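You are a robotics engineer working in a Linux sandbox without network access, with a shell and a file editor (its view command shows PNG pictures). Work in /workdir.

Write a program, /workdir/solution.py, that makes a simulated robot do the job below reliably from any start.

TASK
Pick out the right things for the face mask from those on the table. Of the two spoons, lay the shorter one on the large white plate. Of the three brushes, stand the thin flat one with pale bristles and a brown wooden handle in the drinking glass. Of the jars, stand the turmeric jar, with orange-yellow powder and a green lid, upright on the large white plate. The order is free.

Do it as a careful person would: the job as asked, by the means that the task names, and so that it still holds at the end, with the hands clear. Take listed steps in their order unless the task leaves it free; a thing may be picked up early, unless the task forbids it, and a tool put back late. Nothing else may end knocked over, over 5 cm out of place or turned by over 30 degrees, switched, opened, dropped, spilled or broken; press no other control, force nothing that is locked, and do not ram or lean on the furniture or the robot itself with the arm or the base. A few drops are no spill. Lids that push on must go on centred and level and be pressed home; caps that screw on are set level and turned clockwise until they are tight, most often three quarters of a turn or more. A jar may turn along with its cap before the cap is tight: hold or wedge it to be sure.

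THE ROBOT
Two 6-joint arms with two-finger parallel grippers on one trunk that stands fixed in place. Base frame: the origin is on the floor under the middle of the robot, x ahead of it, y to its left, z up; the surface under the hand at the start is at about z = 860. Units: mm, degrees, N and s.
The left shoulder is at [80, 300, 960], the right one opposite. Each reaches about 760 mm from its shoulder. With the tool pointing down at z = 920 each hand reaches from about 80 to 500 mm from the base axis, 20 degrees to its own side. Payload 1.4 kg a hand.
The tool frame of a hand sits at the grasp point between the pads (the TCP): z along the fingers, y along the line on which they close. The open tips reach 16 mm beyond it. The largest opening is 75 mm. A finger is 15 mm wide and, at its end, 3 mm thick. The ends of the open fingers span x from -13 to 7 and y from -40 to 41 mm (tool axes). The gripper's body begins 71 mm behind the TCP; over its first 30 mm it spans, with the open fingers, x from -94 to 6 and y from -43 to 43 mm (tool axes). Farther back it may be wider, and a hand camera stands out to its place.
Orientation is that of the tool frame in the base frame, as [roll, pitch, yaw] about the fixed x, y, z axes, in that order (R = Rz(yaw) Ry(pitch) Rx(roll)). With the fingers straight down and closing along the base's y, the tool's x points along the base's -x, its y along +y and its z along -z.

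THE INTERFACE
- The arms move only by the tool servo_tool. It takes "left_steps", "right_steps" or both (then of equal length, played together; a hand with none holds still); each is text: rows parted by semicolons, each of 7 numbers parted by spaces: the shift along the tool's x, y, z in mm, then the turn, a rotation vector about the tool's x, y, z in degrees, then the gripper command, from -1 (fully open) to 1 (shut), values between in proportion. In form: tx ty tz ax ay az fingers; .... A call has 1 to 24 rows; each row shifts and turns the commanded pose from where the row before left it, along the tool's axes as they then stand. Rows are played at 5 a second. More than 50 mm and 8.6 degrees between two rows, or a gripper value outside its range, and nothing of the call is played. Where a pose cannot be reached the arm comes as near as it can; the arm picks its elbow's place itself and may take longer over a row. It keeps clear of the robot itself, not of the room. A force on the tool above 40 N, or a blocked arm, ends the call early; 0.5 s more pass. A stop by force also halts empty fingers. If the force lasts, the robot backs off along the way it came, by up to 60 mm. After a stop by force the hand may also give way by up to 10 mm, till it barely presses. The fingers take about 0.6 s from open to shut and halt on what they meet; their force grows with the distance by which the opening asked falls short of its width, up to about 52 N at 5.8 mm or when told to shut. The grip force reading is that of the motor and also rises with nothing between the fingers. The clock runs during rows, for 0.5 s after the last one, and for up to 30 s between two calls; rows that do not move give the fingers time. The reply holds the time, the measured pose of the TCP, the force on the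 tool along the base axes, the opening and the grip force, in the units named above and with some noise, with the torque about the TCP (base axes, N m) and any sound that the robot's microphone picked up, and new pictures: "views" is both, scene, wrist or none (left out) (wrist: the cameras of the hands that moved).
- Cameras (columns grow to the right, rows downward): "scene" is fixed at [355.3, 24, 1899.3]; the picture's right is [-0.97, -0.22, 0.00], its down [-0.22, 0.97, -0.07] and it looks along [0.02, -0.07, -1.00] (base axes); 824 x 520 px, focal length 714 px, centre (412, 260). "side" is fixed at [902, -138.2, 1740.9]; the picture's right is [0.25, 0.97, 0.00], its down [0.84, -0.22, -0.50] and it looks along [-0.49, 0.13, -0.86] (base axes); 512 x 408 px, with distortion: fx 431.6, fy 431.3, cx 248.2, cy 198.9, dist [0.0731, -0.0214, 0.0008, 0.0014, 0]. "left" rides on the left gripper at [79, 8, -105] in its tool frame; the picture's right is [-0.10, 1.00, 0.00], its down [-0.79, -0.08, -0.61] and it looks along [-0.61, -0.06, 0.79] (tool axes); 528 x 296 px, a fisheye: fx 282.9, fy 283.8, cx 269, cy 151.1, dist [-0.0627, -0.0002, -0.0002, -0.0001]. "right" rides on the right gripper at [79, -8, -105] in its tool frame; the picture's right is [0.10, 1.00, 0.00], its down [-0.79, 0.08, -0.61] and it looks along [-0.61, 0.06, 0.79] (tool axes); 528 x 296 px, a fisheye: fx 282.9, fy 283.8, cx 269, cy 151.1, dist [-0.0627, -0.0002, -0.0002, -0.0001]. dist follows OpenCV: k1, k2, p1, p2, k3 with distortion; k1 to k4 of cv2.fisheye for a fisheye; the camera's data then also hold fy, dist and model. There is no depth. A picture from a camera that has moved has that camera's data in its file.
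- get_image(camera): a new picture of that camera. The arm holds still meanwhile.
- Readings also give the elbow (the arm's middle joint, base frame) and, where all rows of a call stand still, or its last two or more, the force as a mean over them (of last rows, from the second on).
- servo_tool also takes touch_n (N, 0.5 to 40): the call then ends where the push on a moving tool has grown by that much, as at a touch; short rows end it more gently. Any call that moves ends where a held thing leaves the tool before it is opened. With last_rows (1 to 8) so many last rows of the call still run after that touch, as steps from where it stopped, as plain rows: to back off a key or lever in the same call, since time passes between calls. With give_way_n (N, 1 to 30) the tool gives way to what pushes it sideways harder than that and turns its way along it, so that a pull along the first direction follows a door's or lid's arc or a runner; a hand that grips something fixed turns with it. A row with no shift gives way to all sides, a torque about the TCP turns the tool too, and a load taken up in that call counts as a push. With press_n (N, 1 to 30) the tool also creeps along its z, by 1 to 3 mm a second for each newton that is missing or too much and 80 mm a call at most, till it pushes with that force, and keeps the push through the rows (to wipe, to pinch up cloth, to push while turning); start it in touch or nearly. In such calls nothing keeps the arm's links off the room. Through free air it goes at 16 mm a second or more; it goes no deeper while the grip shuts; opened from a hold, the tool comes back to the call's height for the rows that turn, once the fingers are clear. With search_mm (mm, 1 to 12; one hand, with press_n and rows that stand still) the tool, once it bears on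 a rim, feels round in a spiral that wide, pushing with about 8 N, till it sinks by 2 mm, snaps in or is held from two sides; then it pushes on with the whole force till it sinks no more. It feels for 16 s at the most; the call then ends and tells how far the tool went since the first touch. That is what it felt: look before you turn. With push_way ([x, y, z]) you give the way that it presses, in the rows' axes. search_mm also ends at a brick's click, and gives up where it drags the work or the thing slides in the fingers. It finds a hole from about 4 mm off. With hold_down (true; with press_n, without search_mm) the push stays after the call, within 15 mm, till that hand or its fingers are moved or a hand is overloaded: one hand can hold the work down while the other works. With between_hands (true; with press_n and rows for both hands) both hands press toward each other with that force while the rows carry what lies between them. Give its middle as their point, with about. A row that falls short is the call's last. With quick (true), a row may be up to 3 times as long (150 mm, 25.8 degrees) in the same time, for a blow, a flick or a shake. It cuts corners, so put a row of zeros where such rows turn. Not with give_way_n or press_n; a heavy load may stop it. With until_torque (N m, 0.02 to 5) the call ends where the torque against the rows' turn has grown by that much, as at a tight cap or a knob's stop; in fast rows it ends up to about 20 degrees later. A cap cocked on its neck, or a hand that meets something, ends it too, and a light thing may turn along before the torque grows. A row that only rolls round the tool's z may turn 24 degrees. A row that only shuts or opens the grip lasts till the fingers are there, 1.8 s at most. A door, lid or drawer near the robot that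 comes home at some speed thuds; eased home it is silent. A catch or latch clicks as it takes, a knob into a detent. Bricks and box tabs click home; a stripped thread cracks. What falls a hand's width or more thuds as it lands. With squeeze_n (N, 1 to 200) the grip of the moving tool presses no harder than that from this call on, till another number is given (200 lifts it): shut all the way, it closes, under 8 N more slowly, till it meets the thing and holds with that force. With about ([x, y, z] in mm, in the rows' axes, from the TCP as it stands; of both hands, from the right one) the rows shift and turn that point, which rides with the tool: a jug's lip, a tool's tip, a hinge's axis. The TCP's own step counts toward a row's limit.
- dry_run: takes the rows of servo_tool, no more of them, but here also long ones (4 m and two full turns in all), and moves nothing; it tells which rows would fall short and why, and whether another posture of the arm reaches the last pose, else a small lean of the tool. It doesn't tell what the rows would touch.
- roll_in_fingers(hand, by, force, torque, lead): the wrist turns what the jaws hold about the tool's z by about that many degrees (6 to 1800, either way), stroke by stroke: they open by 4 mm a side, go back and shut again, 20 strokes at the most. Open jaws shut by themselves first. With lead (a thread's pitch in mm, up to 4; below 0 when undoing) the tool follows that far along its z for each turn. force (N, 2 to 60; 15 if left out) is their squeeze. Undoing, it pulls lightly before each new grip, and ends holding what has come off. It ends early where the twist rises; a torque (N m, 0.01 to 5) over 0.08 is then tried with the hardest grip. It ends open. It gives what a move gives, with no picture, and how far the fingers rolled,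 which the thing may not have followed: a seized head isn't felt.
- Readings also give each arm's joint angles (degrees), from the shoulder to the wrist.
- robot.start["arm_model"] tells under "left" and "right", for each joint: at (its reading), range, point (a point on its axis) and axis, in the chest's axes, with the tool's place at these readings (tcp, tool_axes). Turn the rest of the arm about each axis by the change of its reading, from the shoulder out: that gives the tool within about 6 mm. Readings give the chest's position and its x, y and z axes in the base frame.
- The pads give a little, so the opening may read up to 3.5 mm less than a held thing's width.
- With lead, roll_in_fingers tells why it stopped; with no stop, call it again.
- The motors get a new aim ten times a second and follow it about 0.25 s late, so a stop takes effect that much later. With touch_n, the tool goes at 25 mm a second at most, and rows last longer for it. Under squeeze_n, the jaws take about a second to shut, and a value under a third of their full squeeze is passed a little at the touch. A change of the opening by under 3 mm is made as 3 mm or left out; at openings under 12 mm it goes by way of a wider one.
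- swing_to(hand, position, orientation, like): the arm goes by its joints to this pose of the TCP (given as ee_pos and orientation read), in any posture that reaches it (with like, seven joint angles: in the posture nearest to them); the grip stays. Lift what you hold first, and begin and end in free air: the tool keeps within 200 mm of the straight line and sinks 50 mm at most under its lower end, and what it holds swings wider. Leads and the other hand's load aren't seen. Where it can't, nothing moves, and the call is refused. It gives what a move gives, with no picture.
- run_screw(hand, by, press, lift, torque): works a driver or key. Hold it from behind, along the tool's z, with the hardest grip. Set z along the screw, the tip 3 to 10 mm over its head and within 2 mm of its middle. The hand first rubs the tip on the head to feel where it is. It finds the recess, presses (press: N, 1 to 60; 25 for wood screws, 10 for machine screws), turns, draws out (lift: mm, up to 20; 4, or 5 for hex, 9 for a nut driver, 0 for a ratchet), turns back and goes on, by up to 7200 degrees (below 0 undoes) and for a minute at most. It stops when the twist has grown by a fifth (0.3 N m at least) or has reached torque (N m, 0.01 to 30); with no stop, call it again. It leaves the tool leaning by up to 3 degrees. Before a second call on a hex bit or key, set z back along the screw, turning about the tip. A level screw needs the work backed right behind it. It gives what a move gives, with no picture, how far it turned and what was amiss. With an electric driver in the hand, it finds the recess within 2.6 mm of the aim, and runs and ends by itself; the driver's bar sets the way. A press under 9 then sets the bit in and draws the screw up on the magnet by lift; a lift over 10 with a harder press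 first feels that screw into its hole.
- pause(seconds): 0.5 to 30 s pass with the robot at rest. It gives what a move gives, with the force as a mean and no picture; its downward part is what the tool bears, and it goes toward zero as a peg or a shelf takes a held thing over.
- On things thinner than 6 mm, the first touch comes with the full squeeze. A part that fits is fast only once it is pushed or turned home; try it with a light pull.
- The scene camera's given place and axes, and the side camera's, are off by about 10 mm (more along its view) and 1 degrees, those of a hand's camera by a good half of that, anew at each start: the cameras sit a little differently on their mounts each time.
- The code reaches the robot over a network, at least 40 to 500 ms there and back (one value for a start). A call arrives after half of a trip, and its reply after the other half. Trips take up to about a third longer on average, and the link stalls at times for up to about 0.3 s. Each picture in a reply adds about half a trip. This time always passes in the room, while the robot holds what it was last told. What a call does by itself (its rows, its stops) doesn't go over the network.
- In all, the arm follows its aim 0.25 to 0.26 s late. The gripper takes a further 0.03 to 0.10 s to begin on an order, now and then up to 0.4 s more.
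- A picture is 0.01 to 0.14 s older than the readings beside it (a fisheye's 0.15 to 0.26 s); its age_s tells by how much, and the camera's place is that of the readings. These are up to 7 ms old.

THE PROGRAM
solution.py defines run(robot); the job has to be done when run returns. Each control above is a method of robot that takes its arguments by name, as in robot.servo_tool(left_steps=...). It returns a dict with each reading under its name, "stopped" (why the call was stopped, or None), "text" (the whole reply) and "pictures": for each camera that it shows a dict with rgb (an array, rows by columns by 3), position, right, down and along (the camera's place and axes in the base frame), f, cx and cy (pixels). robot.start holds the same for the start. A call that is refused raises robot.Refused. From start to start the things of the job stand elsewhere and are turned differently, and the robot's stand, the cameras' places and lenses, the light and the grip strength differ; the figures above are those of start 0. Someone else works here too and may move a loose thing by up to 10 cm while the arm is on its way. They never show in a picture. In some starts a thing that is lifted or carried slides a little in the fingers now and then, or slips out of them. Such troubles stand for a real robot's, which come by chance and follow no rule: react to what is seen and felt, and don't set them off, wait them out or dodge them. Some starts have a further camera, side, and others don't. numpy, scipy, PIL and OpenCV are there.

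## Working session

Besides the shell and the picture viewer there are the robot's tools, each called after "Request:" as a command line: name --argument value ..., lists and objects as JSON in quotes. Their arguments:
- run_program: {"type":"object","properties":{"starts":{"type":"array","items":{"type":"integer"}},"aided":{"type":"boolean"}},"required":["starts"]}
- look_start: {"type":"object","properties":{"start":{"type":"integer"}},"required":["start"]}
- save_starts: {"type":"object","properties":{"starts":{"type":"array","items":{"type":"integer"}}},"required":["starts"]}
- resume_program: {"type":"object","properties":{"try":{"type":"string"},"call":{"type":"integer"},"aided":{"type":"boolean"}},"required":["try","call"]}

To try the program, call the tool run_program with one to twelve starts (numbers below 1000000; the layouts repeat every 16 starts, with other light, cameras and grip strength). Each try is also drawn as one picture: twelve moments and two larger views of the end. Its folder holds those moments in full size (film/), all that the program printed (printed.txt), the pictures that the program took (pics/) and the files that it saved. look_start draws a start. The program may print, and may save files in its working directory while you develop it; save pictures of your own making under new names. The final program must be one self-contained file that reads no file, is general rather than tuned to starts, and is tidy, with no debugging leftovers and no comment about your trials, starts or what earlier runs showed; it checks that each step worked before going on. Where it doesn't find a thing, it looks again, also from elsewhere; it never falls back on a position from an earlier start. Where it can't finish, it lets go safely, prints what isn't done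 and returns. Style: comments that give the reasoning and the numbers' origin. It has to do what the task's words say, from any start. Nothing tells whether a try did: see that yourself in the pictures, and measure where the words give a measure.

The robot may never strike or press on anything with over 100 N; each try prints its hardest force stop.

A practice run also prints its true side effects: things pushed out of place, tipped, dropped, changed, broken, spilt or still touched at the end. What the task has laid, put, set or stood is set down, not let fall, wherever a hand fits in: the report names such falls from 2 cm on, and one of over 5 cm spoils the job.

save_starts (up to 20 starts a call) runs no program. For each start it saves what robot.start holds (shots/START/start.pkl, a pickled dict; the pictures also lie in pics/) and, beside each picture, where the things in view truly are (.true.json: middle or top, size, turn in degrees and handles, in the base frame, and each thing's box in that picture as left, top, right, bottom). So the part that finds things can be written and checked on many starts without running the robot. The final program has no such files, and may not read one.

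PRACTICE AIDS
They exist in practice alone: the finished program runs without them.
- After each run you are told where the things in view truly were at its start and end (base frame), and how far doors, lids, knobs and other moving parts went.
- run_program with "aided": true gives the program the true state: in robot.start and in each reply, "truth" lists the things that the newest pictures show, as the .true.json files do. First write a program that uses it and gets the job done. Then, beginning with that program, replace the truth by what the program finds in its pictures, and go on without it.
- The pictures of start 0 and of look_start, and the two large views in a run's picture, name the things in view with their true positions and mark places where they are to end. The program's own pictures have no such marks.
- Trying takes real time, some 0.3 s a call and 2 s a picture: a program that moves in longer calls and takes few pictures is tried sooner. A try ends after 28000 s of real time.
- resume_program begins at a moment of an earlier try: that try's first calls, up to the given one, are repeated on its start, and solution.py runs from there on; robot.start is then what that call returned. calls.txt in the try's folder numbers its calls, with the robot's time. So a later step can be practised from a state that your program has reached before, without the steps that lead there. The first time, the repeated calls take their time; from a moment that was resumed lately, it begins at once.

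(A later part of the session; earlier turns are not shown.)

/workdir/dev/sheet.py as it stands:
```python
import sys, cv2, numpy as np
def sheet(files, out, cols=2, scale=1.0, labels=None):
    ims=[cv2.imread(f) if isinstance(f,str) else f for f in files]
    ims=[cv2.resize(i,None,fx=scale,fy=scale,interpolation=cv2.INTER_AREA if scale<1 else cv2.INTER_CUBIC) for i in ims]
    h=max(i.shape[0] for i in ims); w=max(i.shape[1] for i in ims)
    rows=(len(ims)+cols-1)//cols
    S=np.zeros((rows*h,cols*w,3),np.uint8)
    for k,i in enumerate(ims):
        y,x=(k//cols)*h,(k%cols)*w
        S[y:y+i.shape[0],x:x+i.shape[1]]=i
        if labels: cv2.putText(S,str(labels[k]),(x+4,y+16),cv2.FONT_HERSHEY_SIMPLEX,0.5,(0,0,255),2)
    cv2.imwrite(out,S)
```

```bash
cd /workdir; ls runs/002_start0 runs/002_start0/pics | head -60; cut -c1-700 runs/002_start0/printed.txt | head -130
```

```text
runs/002_start0:
calls.txt
film
film.png
log.pkl
pics
printed.txt
solution.py

runs/002_start0/pics:
000_left.json
000_left.png
000_right.json
000_right.png
000_scene.json
000_scene.png
000_side.json
000_side.png
001_left.json
001_left.png
001_right.json
001_right.png
001_scene.json
001_scene.png
039_left.json
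039_left.png
039_right.json
039_right.png
041_left.json
041_left.png
041_right.json
041_right.png
042_left.json
042_left.png
042_right.json
042_right.png
043_left.json
043_left.png
043_right.json
043_right.png
079_left.json
079_left.png
080_side.json
080_side.png
dict_keys(['stopped', 'text', 't', 'left_ee_pos', 'left_orientation', 'left_ft_force', 'left_torque', 'left_opening', 'left_gripper_force', 'left_joint angles', 'left_elbow', 'right_ee_pos', 'right_orientation', 'right_ft_force', 'right_torque', 'right_opening', 'right_gripper_force', 'right_joint angles', 'right_elbow', 'chest position', 'chest axes', 'truth', 'pictures', 'arm_model'])
start 0.0 [397.1, 299.2, 886.0] [179.7, 0.0, 179.4] [0.2, 0.4, -0.2] 75.1 0.0 [0.3, 26.7, 0.0, 93.1, 60.2, 90.3, -0.2] None
t: 1.5
left_ee_pos: [397.8, 298.4, 981.3]
left_orientation: [179.7, -0.6, 179.3]
left_ft_force: [-3.0, 0.3, -2.2]
left_torque: [0.0, -0.03, 0.0]
left_opening: 75.1
left_gripper_force: 0.1
left_joint angles: [0.5, 25.4, 0.0, 73.2, 82.0, 90.3, -0.2]
left_elbow: [193.0, 299.0, 1198.1]
right_ee_pos: [396.5, -301.0, 980.5]
right_orientation: [-179.6, -0.1, -179.6]
right_ft_force: [2.4, 0.7, -1.3]
right_torque: [0.0, -0.04, 0.01]
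right_opening: 75.1
right_gripper_force: 0.0
right_joint angles: [0.1, 24.5, 0.0, 74.6, 81.0, 90.4, -0.3]
right_elbow: [190.0, -300.0, 1200.0]
left joints allow a turn about the tool's z of: [120.0, -120.0]
right joints allow a turn about the tool's z of: [120.0, -120.0]
chest position: [-0.0, 0.1, 960.1]
chest axes: [[1.0, 0.0, 0.0], [0.0, 1.0, 0.0], [0.0, 0.0, 1.0]]
dict_keys(['stopped', 'text', 't', 'left_ee_pos', 'left_orientation', 'left_ft_force', 'left_torque', 'left_opening', 'left_gripper_force', 'left_joint angles', 'left_elbow', 'right_ee_pos', 'right_orientation', 'right_ft_force', 'right_torque', 'right_opening', 'right_gripper_force', 'right_joint angles', 'right_elbow', "left joints allow a turn about the tool's z of", "right joints allow a turn about the tool's z of", 'chest position', 'chest axes', 'truth', 'pictures']) dict_keys(['scene', 'right', 'left'])
zero 3.1 [398.0, 298.4, 981.4] [179.7, -0.6, 179.3] [-0.9, 0.1, -1.0] 75.1 0.0 [0.5, 25.4, 0.0, 73.2, 82.0, 90.3, -0.2] None
zero 4.3 [398.1, 298.4, 981.5] [179.7, -0.5, 179.3] [0.3, -0.3, -1.7] 75.1 0.0 [0.5, 25.4, 0.0, 73.2, 82.0, 90.3, -0.2] None
zero 5.5 [398.1, 298.4, 981.5] [179.7, -0.5, 179.3] [-0.8, -0.9, -1.0] 75.1 0.1 [0.5, 25.4, 0.0, 73.2, 82.0, 90.3, -0.2] None
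pause 7.3 [398.1, 298.6, 981.7] [179.7, -0.5, 179.4] [2.1, -0.1, -0.5] 75.1 0.0 [0.4, 25.3, 0.0, 73.2, 82.0, 90.3, -0.2] None
t: 7.3
left_ee_pos: [398.1, 298.6, 981.7]
left_orientation: [179.7, -0.5, 179.4]
left_ft_force: [2.1, -0.1, -0.5]
left_mean force: [-0.28, 0.04, -1.37]
left_torque: [0.01, 0.0, -0.02]
left_opening: 75.1
left_gripper_force: 0.0
left_joint angles: [0.4, 25.3, 0.0, 73.2, 82.0, 90.3, -0.2]
left_elbow: [193.1, 299.0, 1199.2]
right_ee_pos: [396.8, -300.6, 980.7]
right_orientation: [-179.6, 0.0, -179.6]
right_ft_force: [0.7, -0.9, -1.2]
right_mean force: [0.24, -0.14, -1.17]
right_torque: [0.0, -0.04, -0.01]
right_opening: 75.1
right_gripper_force: 0.0
right_joint angles: [0.1, 24.5, 0.0, 74.5, 81.0, 90.4, -0.3]
right_elbow: [190.0, -300.0, 1200.0]
chest position: [-0.0, 0.1, 960.1]
chest axes: [[1.0, 0.0, 0.0], [0.0, 1.0, 0.0], [0.0, 0.0, 1.0]]
down2 8.3 [398.4, 298.6, 981.5] [179.7, -0.4, 179.4] [2.7, 0.1, 0.9] 75.1 0.0 [0.4, 25.3, 0.0, 73.2, 81.9, 90.3, -0.2] None
down2 9.2 [397.9, 298.5, 979.4] [179.7, -0.5, 179.3] [3.2, -0.3, 1.8] 75.1 0.1 [0.4, 25.3, 0.0, 73.8, 81.4, 90.3, -0.2] None
down2 10.2 [398.1, 298.5, 977.8] [179.7, -0.5, 179.3] [4.7, 0.1, 1.9] 75.1 0.1 [0.4, 25.3, 0.0, 74.2, 81.1, 90.3, -0.2] None
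down2 11.2 [397.5, 298.4, 974.9] [179.7, -0.6, 179.3] [5.3, 0.1, 0.9] 75.1 0.1 [0.4, 25.2, 0.0, 75.0, 80.5, 90.3, -0.2] None
down2 12.2 [397.7, 299.0, 973.5] [179.7, -0.6, 179.4] [4.1, 0.2, 1.2] 75.1 0.1 [0.4, 25.2, 0.0, 75.3, 80.1, 90.3, -0.2] None
down2 13.2 [397.0, 298.7, 971.4] [179.7, -0.6, 179.4] [7.8, 0.3, 2.7] 75.1 0.1 [0.4, 25.1, 0.0, 75.9, 79.6, 90.3, -0.2] None
down2 14.2 [397.2, 298.6, 969.8] [179.7, -0.6, 179.4] [4.2, -0.3, 1.8] 75.1 0.1 [0.4, 25.1, 0.0, 76.3, 79.3, 90.3, -0.2] None
down2 15.2 [397.4, 298.9, 968.1] [179.7, -0.6, 179.4] [5.7, -0.5, 2.8] 75.1 0.0 [0.4, 25.1, 0.0, 76.7, 78.8, 90.3, -0.2] None
up2 16.2 [397.2, 298.7, 968.5] [179.7, -0.6, 179.4] [1.3, 0.1, -0.4] 75.1 0.0 [0.4, 25.0, 0.0, 76.7, 78.8, 90.3, -0.2] None
up2 17.2 [395.9, 298.1, 969.0] [179.7, -0.9, 179.3] [-0.4, 0.2, -2.5] 75.1 0.1 [0.5, 25.0, 0.0, 76.7, 79.3, 90.3, -0.2] None
up2 18.1 [395.8, 298.7, 970.3] [179.7, -0.9, 179.4] [-0.4, 0.2, -1.4] 75.1 0.1 [0.4, 25.0, 0.0, 76.4, 79.5, 90.3, -0.2] None
up2 19.1 [395.9, 298.5, 973.3] [179.7, -0.8, 179.3] [-1.4, 0.2, -2.4] 75.1 0.0 [0.4, 25.0, 0.0, 75.7, 80.1, 90.3, -0.2] None
up2 20.1 [396.4, 298.7, 975.3] [179.7, -0.7, 179.4] [-1.1, -0.1, -2.5] 75.1 0.0 [0.4, 25.0, 0.0, 75.2, 80.5, 90.3, -0.2] None
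up2 21.1 [396.9, 298.2, 978.7] [179.7, -0.6, 179.3] [-1.8, -0.7, -2.3] 75.1 0.0 [0.5, 25.0, 0.0, 74.3, 81.2, 90.3, -0.2] None
up2 22.1 [396.9, 298.6, 980.1] [179.7, -0.5, 179.4] [-1.4, -0.5, -1.1] 75.1 0.0 [0.4, 25.0, 0.0, 74.0, 81.5, 90.3, -0.2] None
up2 23.1 [396.5, 298.5, 981.7] [179.7, -0.6, 179.4] [-4.3, -0.3, -3.2] 75.1 0.1 [0.4, 25.1, 0.0, 73.6, 81.9, 90.3, -0.2] None
y+2 24.1 [396.6, 299.5, 981.6] [179.7, -0.6, 179.5] [-0.6, -0.7, -2.0] 75.1 0.0 [0.3, 25.0, 0.0, 73.6, 81.9, 90.3, -0.3] None
y+2 25.1 [396.6, 300.8, 981.7] [179.7, -0.5, 179.5] [-0.9, -0.6, -1.0] 75.1 0.1 [0.1, 25.0, 0.0, 73.6, 81.9, 90.3, -0.5] None
y+2 26.1 [396.6, 302.3, 981.9] [179.7, -0.5, 179.5] [-0.2, -0.6, -1.7] 75.1 0.0 [-0.1, 25.0, 0.0, 73.6, 81.9, 90.3, -0.6] None
y+2 27.1 [397.1, 304.0, 982.8] [179.7, -0.4, 179.5] [-2.5, 0.3, -2.3] 75.1 0.1 [-0.4, 25.0, 0.0, 73.4, 82.0, 90.3, -0.9] None
y+2 28.1 [397.2, 306.6, 982.6] [179.7, -0.4, 179.5] [-1.4, -0.9, -1.5] 75.1 0.0 [-0.8, 25.0, 0.0, 73.4, 82.0, 90.3, -1.3] None
y+2 29.1 [397.1, 308.5, 983.5] [179.7, -0.4, 179.5] [1.3, -0.9, 0.4] 75.1 0.0 [-1.1, 25.0, 0.0, 73.2, 82.1, 90.3, -1.6] None
y-2 30.1 [397.3, 307.6, 983.5] [179.7, -0.4, 179.3] [-3.4, 0.0, -2.1] 75.1 0.0 [-0.9, 25.0, 0.0, 73.2, 82.1, 90.3, -1.6] None
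y-2 31.1 [396.8, 306.7, 983.8] [179.7, -0.4, 179.3] [-1.5, -0.2, -1.6] 75.1 0.1 [-0.8, 25.0, 0.0, 73.2, 82.2, 90.3, -1.5] None
y-2 32.1 [397.3, 305.9, 983.7] [179.7, -0.3, 179.4] [6.3, 1.7, 2.1] 75.1 0.1 [-0.7, 25.0, 0.0, 73.2, 82.1, 90.3, -1.3] None
y-2 33.0 [397.1, 304.0, 983.8] [179.7, -0.4, 179.4] [2.8, 1.3, 0.5] 75.1 0.1 [-0.4, 25.0, 0.0, 73.2, 82.1, 90.3, -1.0] None
y-2 34.0 [396.9, 302.8, 983.7] [179.7, -0.4, 179.4] [2.1, 1.3, 0.8] 75.1 0.0 [-0.2, 25.0, 0.0, 73.2, 82.1, 90.3, -0.8] None
y-2 35.0 [397.1, 300.5, 983.6] [179.7, -0.4, 179.4] [2.0, 0.2, 0.3] 75.1 0.1 [0.1, 25.0, 0.0, 73.2, 82.1, 90.3, -0.5] None
grip 36.6 [397.2, 299.6, 983.7] [179.7, -0.3, 179.4] [3.6, 0.2, 0.6] 56.0 0.1 [0.3, 25.0, 0.0, 73.2, 82.1, 90.3, -0.4] None
grip 38.5 [397.2, 299.6, 983.7] [179.7, -0.3, 179.4] [2.8, 0.5, 0.3] 38.0 0.0 [0.3, 25.0, 0.0, 73.2, 82.1, 90.3, -0.4] None
grip 40.3 [397.2, 299.5, 983.8] [179.7, -0.3, 179.4] [2.3, 0.7, 0.1] 19.1 0.2 [0.3, 25.0, 0.0, 73.2, 82.1, 90.3, -0.4] None
grip 42.2 [397.2, 299.5, 983.8] [179.7, -0.3, 179.3] [1.6, -0.5, 0.5] 0.0 40.2 [0.3, 25.0, 0.0, 73.2, 82.1, 90.3, -0.4] None
{'stopped': None, 'text': 'left hand would fall short: row 1 (row 1: joint 4 at its end (1 is at the shoulder); short by 258.0 mm and 0.0 degrees; no clear posture reaches the last pose from here)', 'left hand would fall short': 'row 1 (row 1: joint 4 at its end (1 is at the shoulder); short by 258.0 mm and 0.0 degrees; no clear posture reaches the last pose from here)', 'truth': [{'name': 'mask brush', 'centre': [340.0, -202.0, 864.0], 'size': [161.0, 23.0, 8.0], 'yaw': -86.0, 'tilt': 0, 'foot_top_z': [859.0, 869.0]}, {'name': 'tumbler', 'centre': [549.0, -157.0, 906.0], 'size': [80.0, 78.0, 92.0], 'yaw': 27.0, 'tilt': 0, 'foot_top_z': [860.0, 952.0]}, {'name': 'turmeric jar',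 'centre': [42
down25 44.0 [398.7, 299.7, 960.2] [179.7, -0.1, 179.3] [5.4, 0.3, 1.1] 19.1 0.1 [0.3, 24.8, 0.0, 78.7, 76.6, 90.3, -0.4] None
down25 45.2 [398.2, 300.0, 937.4] [179.7, 0.0, 179.4] [-0.7, -0.2, 1.0] 19.1 0.0 [0.2, 24.8, 0.0, 83.9, 71.2, 90.3, -0.4] None
down25 46.4 [398.3, 300.2, 915.0] [179.7, 0.8, 179.4] [1.0, 0.4, 2.2] 19.1 0.0 [0.2, 24.8, 0.0, 89.0, 65.5, 90.3, -0.4] None
down2 47.4 [398.7, 300.1, 913.9] [179.7, 0.7, 179.4] [-0.2, -0.1, 1.6] 19.1 0.0 [0.2, 25.0, 0.0, 89.0, 65.3, 90.3, -0.4] None
down2 48.3 [397.9, 299.9, 911.8] [179.7, 0.6, 179.4] [-0.5, 0.4, 0.9] 19.1 0.1 [0.2, 25.0, 0.0, 89.5, 64.9, 90.3, -0.4] None
down2 49.4 [398.5, 299.9, 910.2] [179.7, 0.8, 179.4] [-0.3, -0.1, 2.2] 19.1 0.0 [0.2, 25.1, 0.0, 89.7, 64.5, 90.3, -0.4] None
down2 50.4 [397.8, 299.5, 907.6] [179.7, 0.6, 179.3] [-4.5, 0.1, 1.2] 19.1 0.1 [0.3, 25.1, 0.0, 90.2, 64.1, 90.3, -0.4] None
down2 51.4 [398.1, 299.5, 905.7] [179.7, 0.7, 179.3] [0.2, 0.1, 1.6] 19.1 0.0 [0.3, 25.3, 0.0, 90.5, 63.6, 90.3, -0.4] None
down2 52.3 [398.4, 299.8, 904.4] [179.7, 0.7, 179.4] [0.0, -0.1, 1.6] 19.1 0.1 [0.3, 25.4, 0.0, 90.6, 63.3, 90.3, -0.4] None
down2 53.4 [398.3, 299.7, 901.8] [179.7, 0.6, 179.4] [4.2, -0.3, 2.1] 19.1 0.1 [0.3, 25.5, 0.0, 91.0, 62.9, 90.3, -0.4] None
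down2 54.3 [399.0, 300.4, 899.5] [179.7, 0.7, 179.5] [3.9, 0.2, 0.6] 19.1 0.0 [0.1, 25.7, 0.0, 91.3, 62.3, 90.3, -0.4] None
down2 55.3 [398.4, 300.0, 897.4] [179.7, 0.7, 179.4] [0.7, 0.7, 2.1] 19.1 0.1 [0.2, 25.7, 0.0, 91.7, 61.9, 90.3, -0.4] None
down2 56.3 [397.9, 300.6, 895.7] [179.7, 0.6, 179.5] [-0.8, -0.4, 1.8] 19.1 0.0 [0.1, 25.7, 0.0, 92.1, 61.5, 90.3, -0.4] None
down2 57.3 [397.4, 299.8, 894.1] [179.7, 0.6, 179.4] [-1.1, 0.3, 1.2] 19.1 0.0 [0.2, 25.7, 0.0, 92.5, 61.2, 90.3, -0.4] None
down2 58.3 [398.3, 299.6, 891.6] [179.7, 0.7, 179.4] [-0.4, -0.2, 1.3] 19.1 0.0 [0.2, 25.9, 0.0, 92.8, 60.6, 90.3, -0.4] None
down2 59.3 [398.0, 299.7, 889.9] [179.7, 0.7, 179.3] [0.4, 0.6, 1.1] 19.1 0.0 [0.3, 26.0, 0.0, 93.1, 60.2, 90.3, -0.4] None
down2 60.3 [397.6, 299.6, 887.8] [179.7, 0.7, 179.3] [0.6, 0.5, 1.4] 19.1 0.1 [0.3, 26.1, 0.0, 93.5, 59.8, 90.3, -0.4] None
down2 61.2 [397.7, 299.4, 885.1] [179.7, 0.6, 179.3] [3.7, 0.7, 0.3] 19.1 0.1 [0.3, 26.4, 0.0, 93.6, 59.4, 90.3, -0.3] None
down2 62.2 [398.3, 299.2, 883.8] [179.7, 0.7, 179.3] [1.3, 1.1, 1.1] 19.1 0.0 [0.4, 26.5, 0.0, 93.8, 59.0, 90.3, -0.3] None
down2 63.2 [398.2, 299.5, 881.7] [179.7, 0.7, 179.3] [-0.2, -0.5, 1.6] 19.1 0.0 [0.3, 26.5, 0.0, 94.2, 58.5, 90.3, -0.4] None
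down2 64.2 [398.2, 299.4, 879.7] [179.7, 0.7, 179.3] [0.5, 0.8, 1.7] 19.1 0.1 [0.3, 26.6, 0.0, 94.5, 58.1, 90.3, -0.4] None
down2 65.2 [397.7, 299.6, 877.6] [179.7, 0.7, 179.3] [0.1, 0.5, 1.6] 19.1 0.0 [0.3, 26.8, 0.0, 94.9, 57.7, 90.3, -0.4] None
down2 66.2 [398.6, 299.7, 875.4] [179.7, 0.6, 179.3] [0.7, -0.6, 3.2] 19.1 0.1 [0.3, 27.1, 0.0, 94.9, 57.4, 90.3, -0.4] None
down2 67.2 [398.6, 299.7, 875.5] [179.7, 0.6, 179.3] [1.7, 0.4, 2.1] 19.1 0.0 [0.3, 27.1, 0.0, 94.9, 57.4, 90.3, -0.4] None
down2 68.2 [398.6, 299.6, 875.3] [179.7, 0.7, 179.3] [2.2, -0.2, 4.9] 19.1 0.1 [0.3, 27.1, 0.0, 94.9, 57.3, 90.3, -0.4] None
down2 69.2 [398.6, 299.8, 875.2] [179.7, 0.7, 179.3] [0.7, 0.1, 5.1] 19.1 0.0 [0.3, 27.1, 0.0, 94.9, 57.3, 90.3, -0.4] None
down2 70.2 [398.6, 299.6, 875.1] [179.7, 0.7, 179.3] [0.3, 0.0, 6.4] 19.1 0.1 [0.3, 27.1, 0.0, 94.9, 57.3, 90.3, -0.4] None
down2 71.2 [398.6, 299.7, 875.1] [179.7, 0.7, 179.3] [3.9, 0.5, 6.8] 18.9 0.0 [0.3, 27.1, 0.0, 95.0, 57.3, 90.3, -0.4] None
taken dict_keys(['stopped', 'text', 'taken', 'truth', 'pictures'])
up10 73.0 [398.5, 299.4, 875.5] [179.7, 0.7, 179.3] [-1.8, 0.7, 3.1] 19.1 0.0 [0.4, 27.0, 0.0, 94.9, 57.4, 90.3, -0.3] None
up10 74.0 [395.3, 299.3, 879.0] [179.7, -0.3, 179.3] [-3.5, 0.4, -1.7] 19.1 0.1 [0.3, 27.0, 0.0, 94.2, 59.0, 90.3, -0.4] None
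up10 75.0 [394.0, 299.5, 884.9] [179.7, -1.0, 179.3] [-3.6, 0.6, -2.7] 19.1 0.1 [0.3, 27.0, 0.0, 93.1, 60.9, 90.3, -0.4] None
up10 76.1 [395.2, 299.5, 895.2] [179.7, -0.9, 179.3] [-0.2, 1.3, -1.8] 19.1 0.2 [0.3, 26.6, 0.0, 91.3, 63.0, 90.3, -0.4] None
touch 78.8 [396.1, 299.3, 875.5] [179.7, 0.2, 179.3] [-2.9, -0.5, 0.3] 19.1 0.0 [0.3, 27.0, 0.0, 95.1, 57.7, 90.3, -0.4] stopped in row 10 (left hand): the force on the tool changed by as much as was asked; the commanded pose now lies on the row's line, as far along as the tool got
t: 78.8
left_ee_pos: [396.1, 299.3, 875.5]
left_orientation: [179.7, 0.2, 179.3]
left_ft_force: [-2.9, -0.5, 0.3]
left_torque: [0.04, 0.02, 0.04]
left_opening: 19.1
left_gripper_force: 0.0
left_joint angles: [0.3, 27.0, 0.0, 95.1, 57.7, 90.3, -0.4]
left_elbow: [199.8, 299.2, 1195.0]
right_ee_pos: [396.9, -300.1, 983.4]
right_orientation: [-179.7, 0.2, -179.6]
right_ft_force: [0.4, -0.4, 0.5]
right_torque: [0.03, 0.02, -0.01]
```

```bash
cd /workdir/dev; python3 -c "
from sheet import sheet
d='../runs/002_start0/pics/'
f=['001_left','001_right','041_left','041_right','043_left','043_right','079_left','080_side']
sheet([d+x+'.png' for x in f], 'out/a.png',2,1.4,f)
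"; tail -12 ../runs/002_start0/printed.txt | cut -c1-300
```

```text
right_torque: [0.03, 0.02, -0.01]
right_opening: 0.0
right_gripper_force: 40.3
right_joint angles: [0.2, 24.3, 0.0, 74.2, 81.3, 90.3, -0.3]
right_elbow: [189.0, -299.9, 1200.9]
left joints allow a turn about the tool's z of: [120.0, -120.0]
chest position: [-0.0, 0.1, 960.1]
chest axes: [[1.0, 0.0, 0.0], [0.0, 1.0, 0.0], [0.0, 0.0, 1.0]]
stopped in row 10 (left hand): the force on the tool changed by as much as was asked; the commanded pose now lies on the row's line, as far along as the tool got
zero 80.0 [396.1, 299.1, 875.5] [179.7, 0.2, 179.3] [-0.3, 0.7, 0.0] 19.1 0.0 [0.3, 27.0, 0.0, 95.1, 57.7, 90.3, -0.4] None
up40 81.2 [395.3, 299.3, 910.4] [179.7, -0.9, 179.3] [-1.6, -0.1, -2.5] 19.1 0.0 [0.3, 25.9, 0.0, 88.7, 66.3, 90.3, -0.4] None
[{'name': 'mask brush', 'centre': [340.0, -202.0, 864.0], 'size': [161.0, 23.0, 8.0], 'yaw': -86.0, 'tilt': 0, 'foot_top_z': [859.0, 869.0]}, {'name': 'tumbler', 'centre': [549.0, -157.0, 906.0], 'size': [80.0, 78.0, 92.0], 'yaw': 27.0, 'tilt': 0, 'foot_top_z': [860.0, 952.0]}, {'name': 'turmeric ja
```

View /workdir/dev/out/a.png

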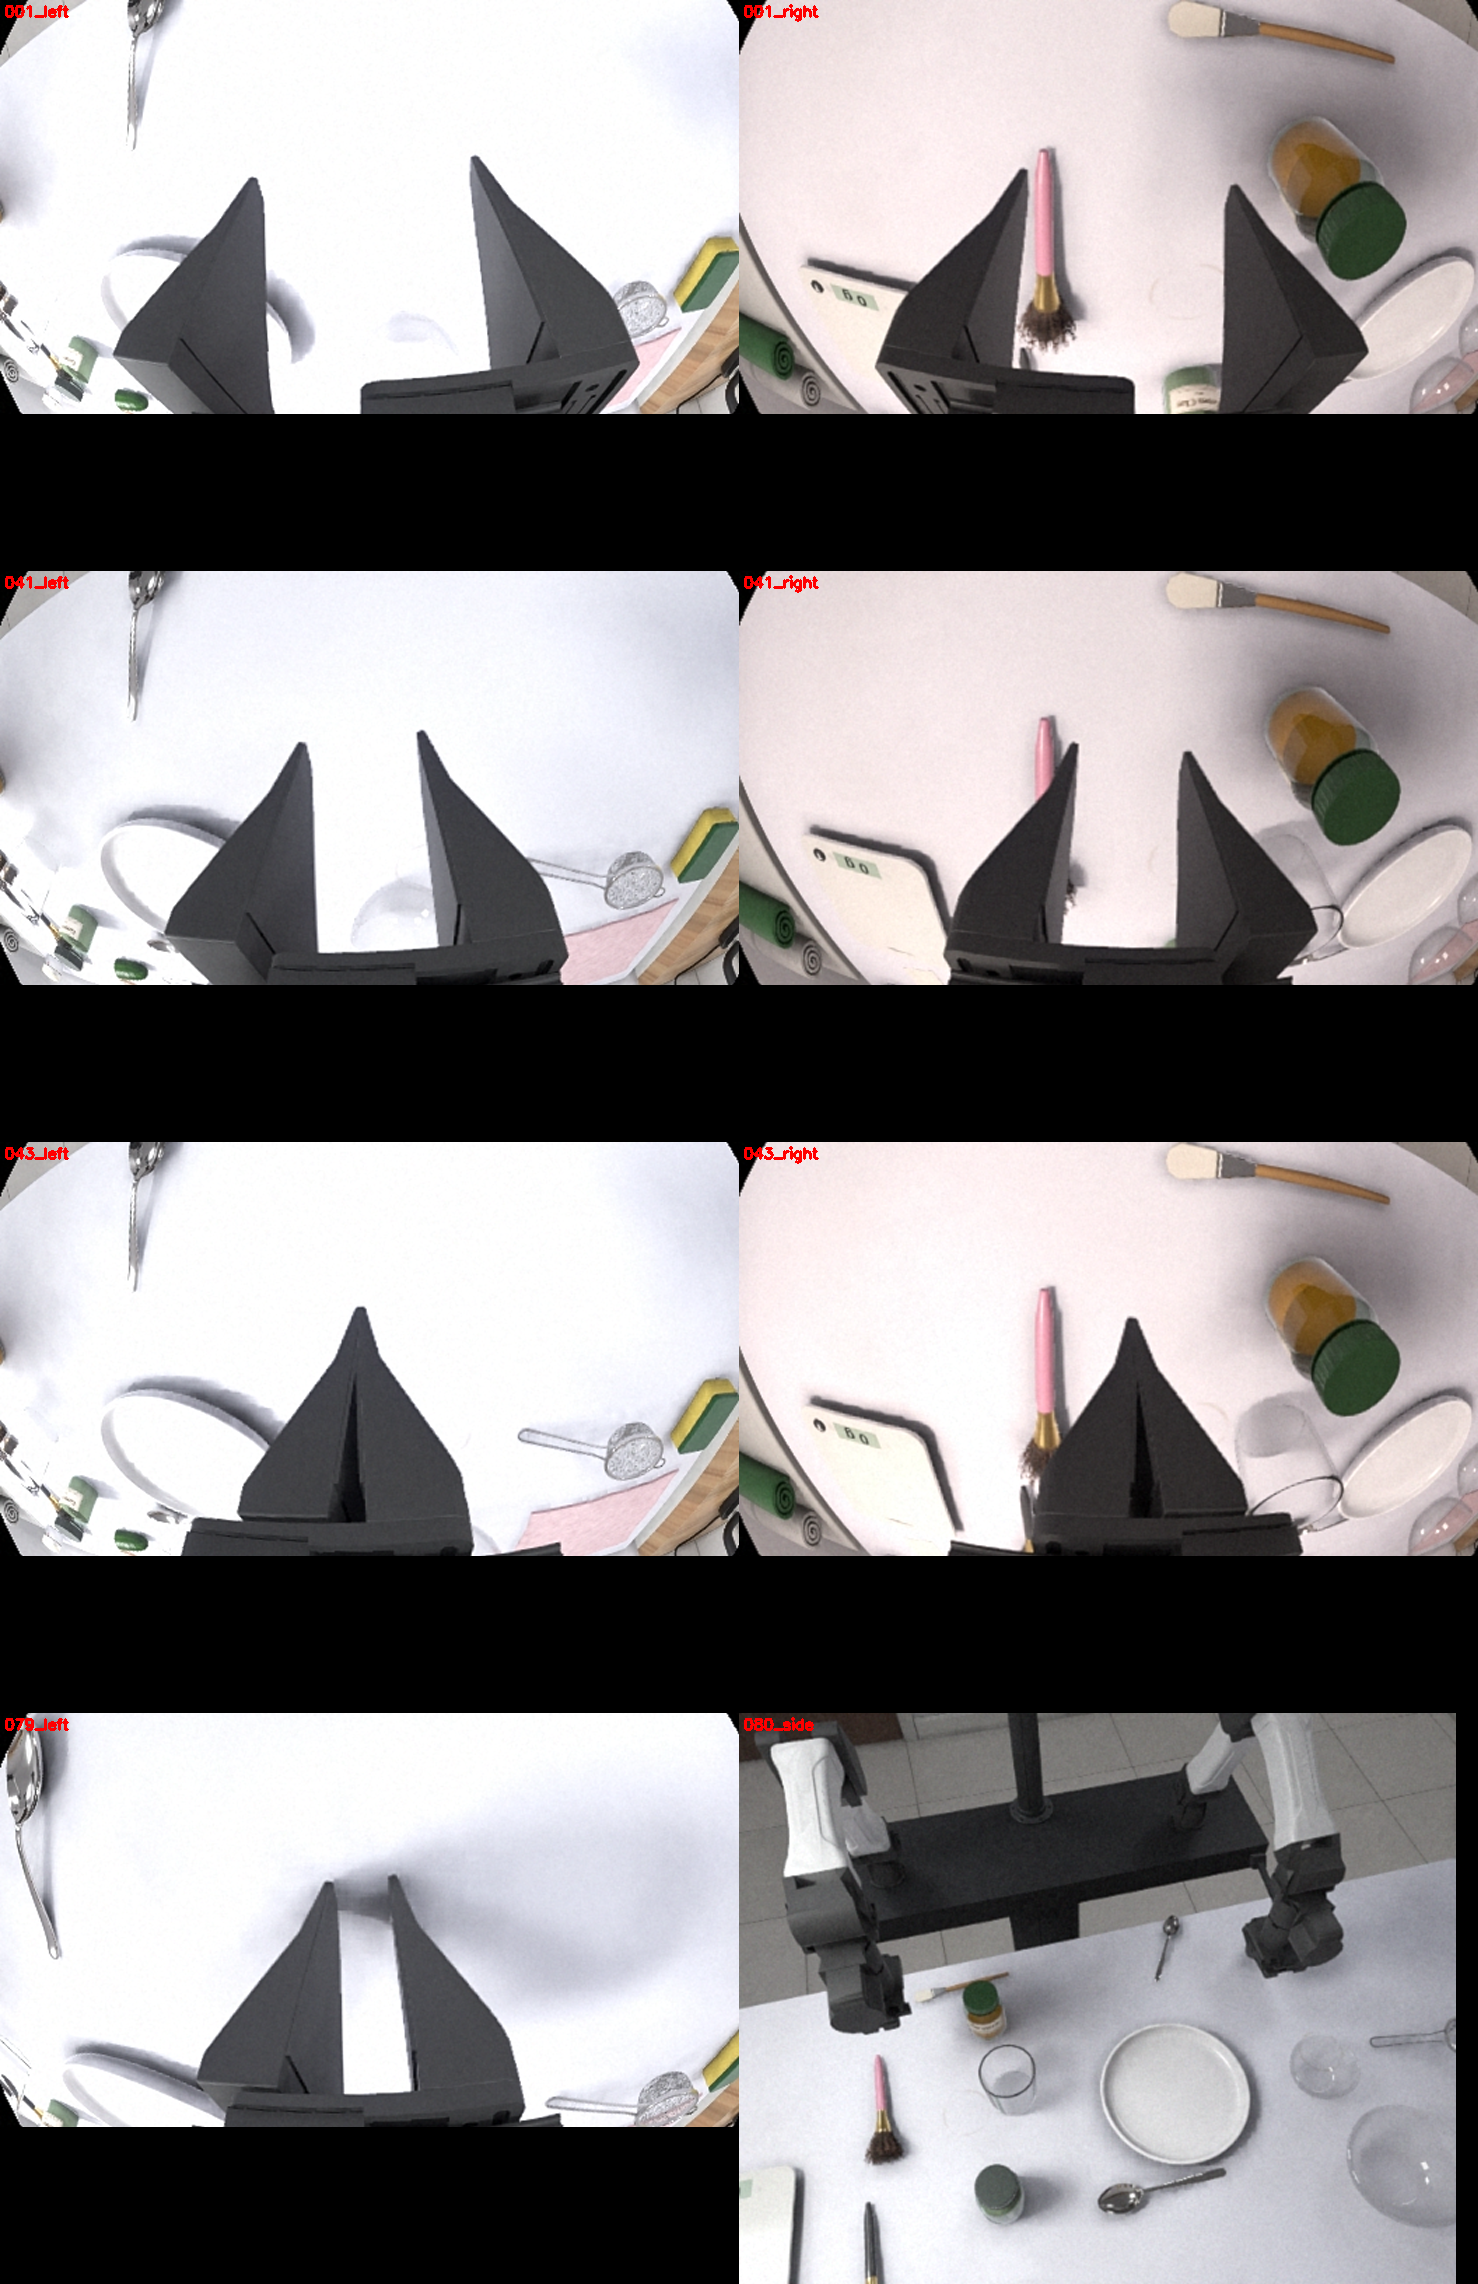

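```bash
cd /workdir
cat > dev/kin.py <<'E'
import numpy as np
from scipy.spatial.transform import Rotation as Rot
UP=np.array([0,0,1.0])
SH={'left':np.array([60,300,960.]),'right':np.array([60,-300,960.])}
L1,L2,OFF,L3,L4,LX,S0=264.0,252.3,13.75,74.0,166.3,44.0,20.0
LO=np.array([-148,-88,2,-88,-88,-118.]); HI=np.array([148,118,175,88,88,118.])
def R_of(o): return Rot.from_euler('xyz',o,degrees=True).as_matrix()
def rv(v): return Rot.from_rotvec(v,degrees=True).as_matrix()
def rvec(R): return Rot.from_matrix(R).as_rotvec(degrees=True)
def rx(a): c,s=np.cos(a),np.sin(a); return np.array([[1,0,0],[0,c,-s],[0,s,c]])
def ry(a): c,s=np.cos(a),np.sin(a); return np.array([[c,0,s],[0,1,0],[-s,0,c]])
def rz(a): c,s=np.cos(a),np.sin(a); return np.array([[c,-s,0],[s,c,0],[0,0,1]])
def q_of(side,r):
    a=r[side+'_joint angles']; s=-1 if side=='left' else 1
    return np.array([s*a[0],a[1],a[3],a[4],-s*(a[5]-90),s*a[6]])
def fk(side,q,full=False):
    a=np.radians(q); R=rz(a[0]); p2=SH[side]+R@[S0,0,0]
    R2=R@ry(a[1]); p3=p2+R2[:,2]*L1
    p4=p3+(R2@ry(a[2]-np.radians(OFF)))[:,2]*L2
    R4=R2@ry(a[2]+a[3]); p5=p4+R4[:,2]*L3
    R6=R4@rx(-a[4])@rz(a[5]); p=p5+R6@[LX,0,L4]
    return (p,R6,p2,p3,p4,p5) if full else (p,R6)
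def ik(side,p,R):
    w=p-R@[LX,0,L4]-SH[side]; a0=np.arctan2(w[1],w[0]); Rl=rz(-a0)@R; z=Rl[:,2]
    a4=np.arcsin(np.clip(z[1],-1,1)); pitch=np.arctan2(z[0],z[2])%(2*np.pi)
    M=(ry(pitch)@rx(-a4)).T@Rl; a5=np.arctan2(M[1,0],M[0,0])
    r=np.hypot(w[0],w[1])-S0-L3*np.sin(pitch); h=w[2]-L3*np.cos(pitch); d=np.hypot(r,h)
    c=(d*d-L1*L1-L2*L2)/(2*L1*L2)
    if abs(c)>1: return None
    e=np.arccos(c); a1=np.arctan2(r,h)-np.arctan2(L2*np.sin(e),L1+L2*c); a2=e+np.radians(OFF)
    return np.degrees([a0,a1,a2,pitch-a1-a2,a4,a5])
def margin(q):
    if q is None: return -99
    return min((q-LO).min(),(HI-q).min(),q[2]-OFF-15)
E
cd dev; python3 -c "
from kin import *
import pickle
np.set_printoptions(suppress=True,precision=2)
for i in (0,3,5,10,12):
  s=pickle.load(open(f'../shots/{i}/start.pkl','rb'))
  for side in ('left','right'):
    q=q_of(side,s); p,R=fk(side,q); Rm=R_of(s[side+'_orientation'])
    print(side,q,p-s[side+'_ee_pos'],rvec(R@Rm.T), ik(side,np.array(s[side+'_ee_pos']),Rm)-q)
    c=s['pictures'][side]; Rc=np.array([c['right'],c['down'],c['along']]).T
    print('    ',Rm.T@(c['position']-s[side+'_ee_pos']), (Rm.T@Rc).T.ravel(), c['f'],c['cx'],c['cy'],c['dist'])
"
```

```text
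left [-0.3 26.7 93.1 60.2  0.3  0.2] [-0.01  0.06 -0.2 ] [0.  0.  0.1] [-0.02 -0.01 -0.03  0.04 -0.    0.08]
     [  79.79    8.32 -105.06] [-0.1   1.    0.   -0.79 -0.08 -0.61 -0.61 -0.06  0.79] 282.9 269.0 151.1 [-0.06 -0.   -0.   -0.  ]
right [ 0.1 26.6 93.2 59.7 -0.4 -0.3] [ 0.18 -0.    0.33] [-0.  -0.1  0.1] [-0.01  0.08 -0.02  0.04  0.    0.09]
     [  78.9    -6.71 -104.81] [ 0.1   1.   -0.   -0.79  0.08 -0.61 -0.61  0.06  0.79] 282.9 269.0 151.1 [-0.06 -0.   -0.   -0.  ]
left [ 0.2 26.5 93.  60.4  0.5  0.2] [-0.26 -0.22 -0.29] [ 0.   0.  -0.1] [ 0.04  0.04 -0.13  0.09 -0.   -0.06]
     [  78.61    7.05 -104.68] [-0.1   1.    0.   -0.79 -0.08 -0.61 -0.61 -0.06  0.79] 282.9 269.0 151.1 [-0.06 -0.   -0.   -0.  ]
right [-41.3  27.3  91.4  60.5  -0.1 -41.2] [ 0.35 -0.15 -0.08] [-0.   -0.04 -0.1 ] [ 0.   -0.07  0.09  0.01 -0.02 -0.1 ]
     [  78.89   -9.3  -104.8 ] [ 0.1   1.   -0.   -0.79  0.08 -0.61 -0.61  0.06  0.79] 282.9 269.0 151.1 [-0.06 -0.   -0.   -0.  ]
left [ -0.2   7.8 118.4  53.4   0.5   0.3] [-0.01  0.32  0.22] [0. 0. 0.] [-0.06  0.02  0.03 -0.05 -0.   -0.06]
     [  78.43    7.93 -105.28] [-0.1   1.    0.   -0.79 -0.08 -0.61 -0.61 -0.06  0.79] 282.9 269.0 151.1 [-0.06 -0.   -0.   -0.  ]
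right [ 0.1 26.7 93.3 59.5  0.3 -0.2] [-0.16 -0.19 -0.12] [-0.  -0.  -0.1] [ 0.04  0.03 -0.07  0.04  0.   -0.06]
     [  78.55   -8.8  -105.04] [ 0.1   1.   -0.   -0.79  0.08 -0.61 -0.61  0.06  0.79] 282.9 269.0 151.1 [-0.06 -0.   -0.   -0.  ]
left [-0.3 26.7 93.2 60.   0.6  0.3] [ 0.09  0.01 -0.19] [0. 0. 0.] [-0.   -0.03  0.    0.03 -0.   -0.  ]
     [  78.39    7.78 -104.86] [-0.1   1.   -0.   -0.79 -0.08 -0.61 -0.61 -0.06  0.79] 282.9 269.0 151.1 [-0.06 -0.   -0.   -0.  ]
right [-44.4  26.9  92.8  59.8  -0.5 -44.2] [-0.07  0.26  0.01] [-0.01 -0.01  0.1 ] [-0.03  0.07 -0.1   0.04 -0.    0.07]
     [  78.46   -8.5  -105.1 ] [ 0.1   1.    0.   -0.79  0.08 -0.61 -0.61  0.06  0.79] 282.9 269.0 151.1 [-0.06 -0.   -0.   -0.  ]
left [-0.3 26.7 93.  60.1  0.4  0.3] [ 0.05 -0.28 -0.43] [-0.1  0.  -0.1] [ 0.01 -0.04 -0.04  0.08  0.1  -0.09]
     [  80.2     7.71 -105.12] [-0.1   1.    0.   -0.79 -0.08 -0.61 -0.61 -0.06  0.79] 282.9 269.0 151.1 [-0.06 -0.   -0.   -0.  ]
right [-38.5  27.9  90.8  60.8  -0.5 -38.4] [-0.26  0.04 -0.22] [-0.    0.02 -0.  ] [ 0.01  0.02 -0.09  0.05  0.01  0.01]
     [  80.41   -6.72 -104.67] [ 0.1   1.   -0.   -0.79  0.08 -0.61 -0.61  0.06  0.79] 282.9 269.0 151.1 [-0.06 -0.   -0.   -0.  ]
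```

```bash
cd /workdir; cat > dev/armlib.py <<'E'
import numpy as np, pickle
from kin import *
def rows(l): return '; '.join(' '.join(f'{v:.3f}' for v in r) for r in l)
# rough hull points of the hand, tool axes
HULL=np.array([[x,y,16] for x in (-13,7) for y in (-41,41)]+[[x,y,z] for x in (-94,10) for y in (-65,65) for z in (-65,-130)]+[[x,y,z] for x in (60,105) for y in (-25,25) for z in (-85,-130)],float)
class Arm:
    def __init__(s,robot,side,log):
        s.robot,s.side,s.log=robot,side,log; s.r=robot.start
        s.p=np.array(s.r[side+'_ee_pos']); s.R=R_of(s.r[side+'_orientation']); s.g=-1
    def play(s,poses,**k):
        rs=[]
        for p,R in poses:
            rs.append([*(s.R.T@(p-s.p)),*rvec(s.R.T@R),s.g]); s.p,s.R=p,R
        for i in range(0,len(rs),24):
            last=i+24>=len(rs)
            s.r=s.robot.servo_tool(**{s.side+'_steps':rows(rs[i:i+24])},**(k if last else {}))
            s.log.append((s.side,s.p.copy(),s.R.copy(),s.r))
            if s.r['stopped']: print('STOP',s.r['stopped'])
        return s.r
    def jpath(s,q1):
        q0=ik(s.side,s.p,s.R); n=2
        while True:
            P=[fk(s.side,q0+(q1-q0)*t) for t in np.linspace(0,1,n+1)]
            if all(np.linalg.norm(a[0]-b[0])<35 and np.linalg.norm(rvec(a[1].T@b[1]))<8 for a,b in zip(P,P[1:])): return P[1:]
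            n+=1+n//8
    def line(s,p,R=None,step=25):
        R=s.R if R is None else R; v=rvec(s.R.T@R); n=int(max(np.linalg.norm(p-s.p)/step,np.linalg.norm(v)/7))+1
        return [(s.p+(p-s.p)*t,s.R@rv(v*t)) for t in np.linspace(0,1,n+1)[1:]]
def lowest(P): return min((HULL@R.T+p)[:,2].min() for p,R in P)
E
cat > solution.py <<'E'
import sys; sys.path.insert(0,'/workdir/dev')
from armlib import *
def run(robot):
    log=[]; rng=np.random.default_rng(1)
    T={t['name']:np.array(t['centre']) for t in robot.start['truth'] if 'centre' in t}
    A={s:Arm(robot,s,log) for s in ('left','right')}
    park={'left':np.array([55,15,90,45,0,0.]),'right':np.array([-55,15,90,45,0,0.])}
    for s,a in A.items():
        a.play(a.line(a.p+[0,0,110])); a.play(a.jpath(park[s]))
    pics=[robot.get_image(camera='scene')]
    if 'side' in robot.start['pictures']: pics.append(robot.get_image(camera='side'))
    for s,a in A.items():
        names=['plate','teaspoon','turmeric jar','tumbler'] if s=='left' else ['mask brush','turmeric jar','tumbler','plate']
        for k in range(16):
            c=T[names[k%4]]
            if names[k%4] in('plate','tumbler'): c=(c+T['turmeric jar']*0.4)/1.4
            for tries in range(20000):
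                q=np.array([rng.uniform(-70,70),rng.uniform(-10,60),rng.uniform(40,130),rng.uniform(-30,85),rng.uniform(-45,45),rng.uniform(-110,110)])
                p,R=fk(s,q); cam=p+R@[79,0,-105]; d=R.T@(c-cam); dist=np.linalg.norm(d)
                if dist>380 or d@[-0.45,0,0.89]/dist<0.97 or p[0]<250 or R[2,2]>-0.3: continue
                if (p[1]<-200 and s=='left') or (p[1]>200 and s=='right'): continue
                if lowest([(p,R)])<980: continue
                P=a.jpath(q)
                if lowest(P)<975 or min(x[0][0] for x in P)<230: continue
                a.play(P+[P[-1]]*2,views='wrist'); break
        a.play(a.jpath(park[s]))
    pickle.dump((robot.start,pics,log),open('log.pkl','wb'))
E
```

```text
(no output)
```

Request:
run_program --starts '[0,3,9]' --aided true

```text
start 0: the program ran to its end; ended at 41 s after 8 calls; force stops 0; side effects: none; picture: runs/003_start0/film.png
truly, at the start (base frame, mm): mask brush middle [340.0, -202.0, 864.0], turned -86.0 degrees; tumbler middle [549.0, -157.0, 906.0], turned 27.0 degrees; turmeric jar middle [421.0, -173.0, 906.0], turned 81.0 degrees; plate middle [611.0, 80.0, 871.0], turned -56.0 degrees; teaspoon middle [353.0, 154.0, 867.0], turned 149.0 degrees; lid middle [421.0, -173.0, 949.0], turned 81.0 degrees; makeup brush middle [520.0, -350.0, 876.0], turned 0.0 degrees; small glass bowl middle [640.0, 300.0, 884.0], turned -90.0 degrees; green clay jar middle [700.0, -200.0, 906.0], turned -90.0 degrees; lid middle [700.0, -200.0, 949.0], turned -90.0 degrees; tea strainer middle [630.0, 500.0, 884.0], turned 75.0 degrees; kitchen scale tare button middle [590.0, -609.0, 879.0], slid to -0.0 (shut 0.0, open 2.0); makeup brush middle [740.0, -380.0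, 876.0], turned 0.0 degrees; kitchen scale middle [680.0, -560.0, 869.0], turned -94.0 degrees; large glass bowl middle [800.0, 335.0, 895.0], turned -90.0 degrees; sponge middle [630.0, 670.0, 876.0]
truly, at the end (base frame, mm): mask brush middle [340.0, -202.0, 864.0], turned -86.0 degrees; tumbler middle [549.0, -157.0, 906.0], turned 27.0 degrees; turmeric jar middle [421.0, -173.0, 906.0], turned 81.0 degrees; plate middle [611.0, 80.0, 871.0], turned -56.0 degrees; teaspoon middle [353.0, 154.0, 867.0], turned 149.0 degrees; kitchen scale tare button middle [590.0, -609.0, 879.0], slid to -0.0 (shut 0.0, open 2.0); sponge middle [630.0, 670.0, 876.0]; tea strainer middle [630.0, 500.0, 884.0], turned 75.0 degrees; makeup brush middle [520.0, -350.0, 876.0], turned 0.0 degrees; kitchen scale middle [680.0, -560.0, 869.0], turned -94.0 degrees
truly, parts that move: kitchen scale tare button slides from 0 (shut) to 2 (open) mm: -0 at the start, -0 to -0 on the way, -0 at the end

start 3: the program ran to its end; ended at 40 s after 8 calls; force stops 0; side effects: none; picture: runs/003_start3/film.png
truly, at the start (base frame, mm): mask brush middle [517.0, -275.0, 864.0], turned -172.0 degrees; tumbler middle [619.0, -178.0, 906.0], turned -117.0 degrees; turmeric jar middle [463.0, -180.0, 906.0], turned -169.0 degrees; plate middle [688.0, 103.0, 871.0], turned 5.0 degrees; teaspoon middle [473.0, 76.0, 867.0], turned 111.0 degrees; small glass bowl middle [740.0, 300.0, 884.0], turned -90.0 degrees; kitchen scale tare button middle [690.0, -609.0, 879.0], slid to -0.0 (shut 0.0, open 2.0); makeup brush middle [620.0, -350.0, 876.0], turned 0.0 degrees; lid middle [463.0, -180.0, 949.0], turned -169.0 degrees; tea strainer middle [730.0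, 500.0, 884.0], turned 75.0 degrees
truly, at the end (base frame, mm): mask brush middle [517.0, -275.0, 864.0], turned -172.0 degrees; tumbler middle [619.0, -178.0, 906.0], turned -117.0 degrees; turmeric jar middle [463.0, -180.0, 906.0], turned -169.0 degrees; plate middle [688.0, 103.0, 871.0], turned 5.0 degrees; teaspoon middle [473.0, 76.0, 867.0], turned 111.0 degrees; kitchen scale tare button middle [690.0, -609.0, 879.0], slid to -0.0 (shut 0.0, open 2.0); sponge middle [730.0, 670.0, 876.0]
truly, parts that move: kitchen scale tare button slides from 0 (shut) to 2 (open) mm: -0 at the start, -0 to -0 on the way, -0 at the end

start 9: the program ran to its end; ended at 39 s after 8 calls; force stops 0; side effects: none; picture: runs/003_start9/film.png
truly, at the start (base frame, mm): mask brush middle [449.0, -232.0, 864.0], turned -83.0 degrees; tumbler middle [669.0, -104.0, 906.0], turned -34.0 degrees; turmeric jar middle [514.0, -84.0, 906.0], turned 157.0 degrees; plate middle [720.0, 99.0, 871.0], turned -13.0 degrees; teaspoon middle [462.0, 135.0, 867.0], turned -61.0 degrees; makeup brush middle [620.0, -300.0, 876.0], turned 0.0 degrees; lid middle [514.0, -84.0, 949.0], turned 157.0 degrees; small glass bowl middle [740.0, 350.0, 884.0], turned -90.0 degrees; kitchen scale tare button middle [690.0, -559.0, 879.0], slid to -0.0 (shut 0.0, open 2.0); green clay jar middle [800.0, -150.0, 906.0], turned -90.0 degrees; lid middle [800.0, -150.0, 949.0], turned -90.0 degrees; kitchen scale middle [780.0, -510.0, 869.0], turned -94.0 degrees; tea strainer middle [730.0, 550.0, 884.0], turned 75.0 degrees
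truly, at the end (base frame, mm): mask brush middle [449.0, -232.0, 864.0], turned -83.0 degrees; tumbler middle [669.0, -104.0, 906.0], turned -34.0 degrees; turmeric jar middle [514.0, -84.0, 906.0], turned 157.0 degrees; plate middle [720.0, 99.0, 871.0], turned -13.0 degrees; teaspoon middle [462.0, 135.0, 867.0], turned -61.0 degrees; kitchen scale tare button middle [690.0, -559.0, 879.0], slid to -0.0 (shut 0.0, open 2.0)
truly, parts that move: kitchen scale tare button slides from 0 (shut) to 2 (open) mm: -0 at the start, -0 to -0 on the way, -0 at the end
```

```bash
cd /workdir/dev; python3 -c "
from armlib import *
np.set_printoptions(suppress=True,precision=1)
for q in ([55,15,90,45,0,0.],[55,5,85,60,0,0.],[55,0,90,55,0,0.],[55,5,75,65,0,0.]):
    p,R=fk('left',np.array(q)); print(p,lowest([(p,R)]))
"; sed -i "s/\[55,15,90,45,0,0.\]/[55,5,80,60,0,0.]/; s/\[-55,15,90,45,0,0.\]/[-55,5,80,60,0,0.]/; s/<230: continue/<200: continue/" ../solution.py; cat ../runs/003_start0/printed.txt; cat ../runs/003_start0/calls.txt | cut -c1-200
```

```text
[302.4 646.2 979.4] 962.0382116561427
[ 272.3  603.2 1052.9] 1035.5012399401628
[ 270.4  600.5 1061.9] 1044.7670834287214
[ 275.5  607.8 1102.5] 1085.4073229424082
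1 1.7 s servo_tool
2 4.9 s servo_tool
3 6.7 s servo_tool
4 10.0 s servo_tool
5 10.3 s get_image
6 10.7 s get_image
7 26.1 s servo_tool
8 40.9 s servo_tool
```

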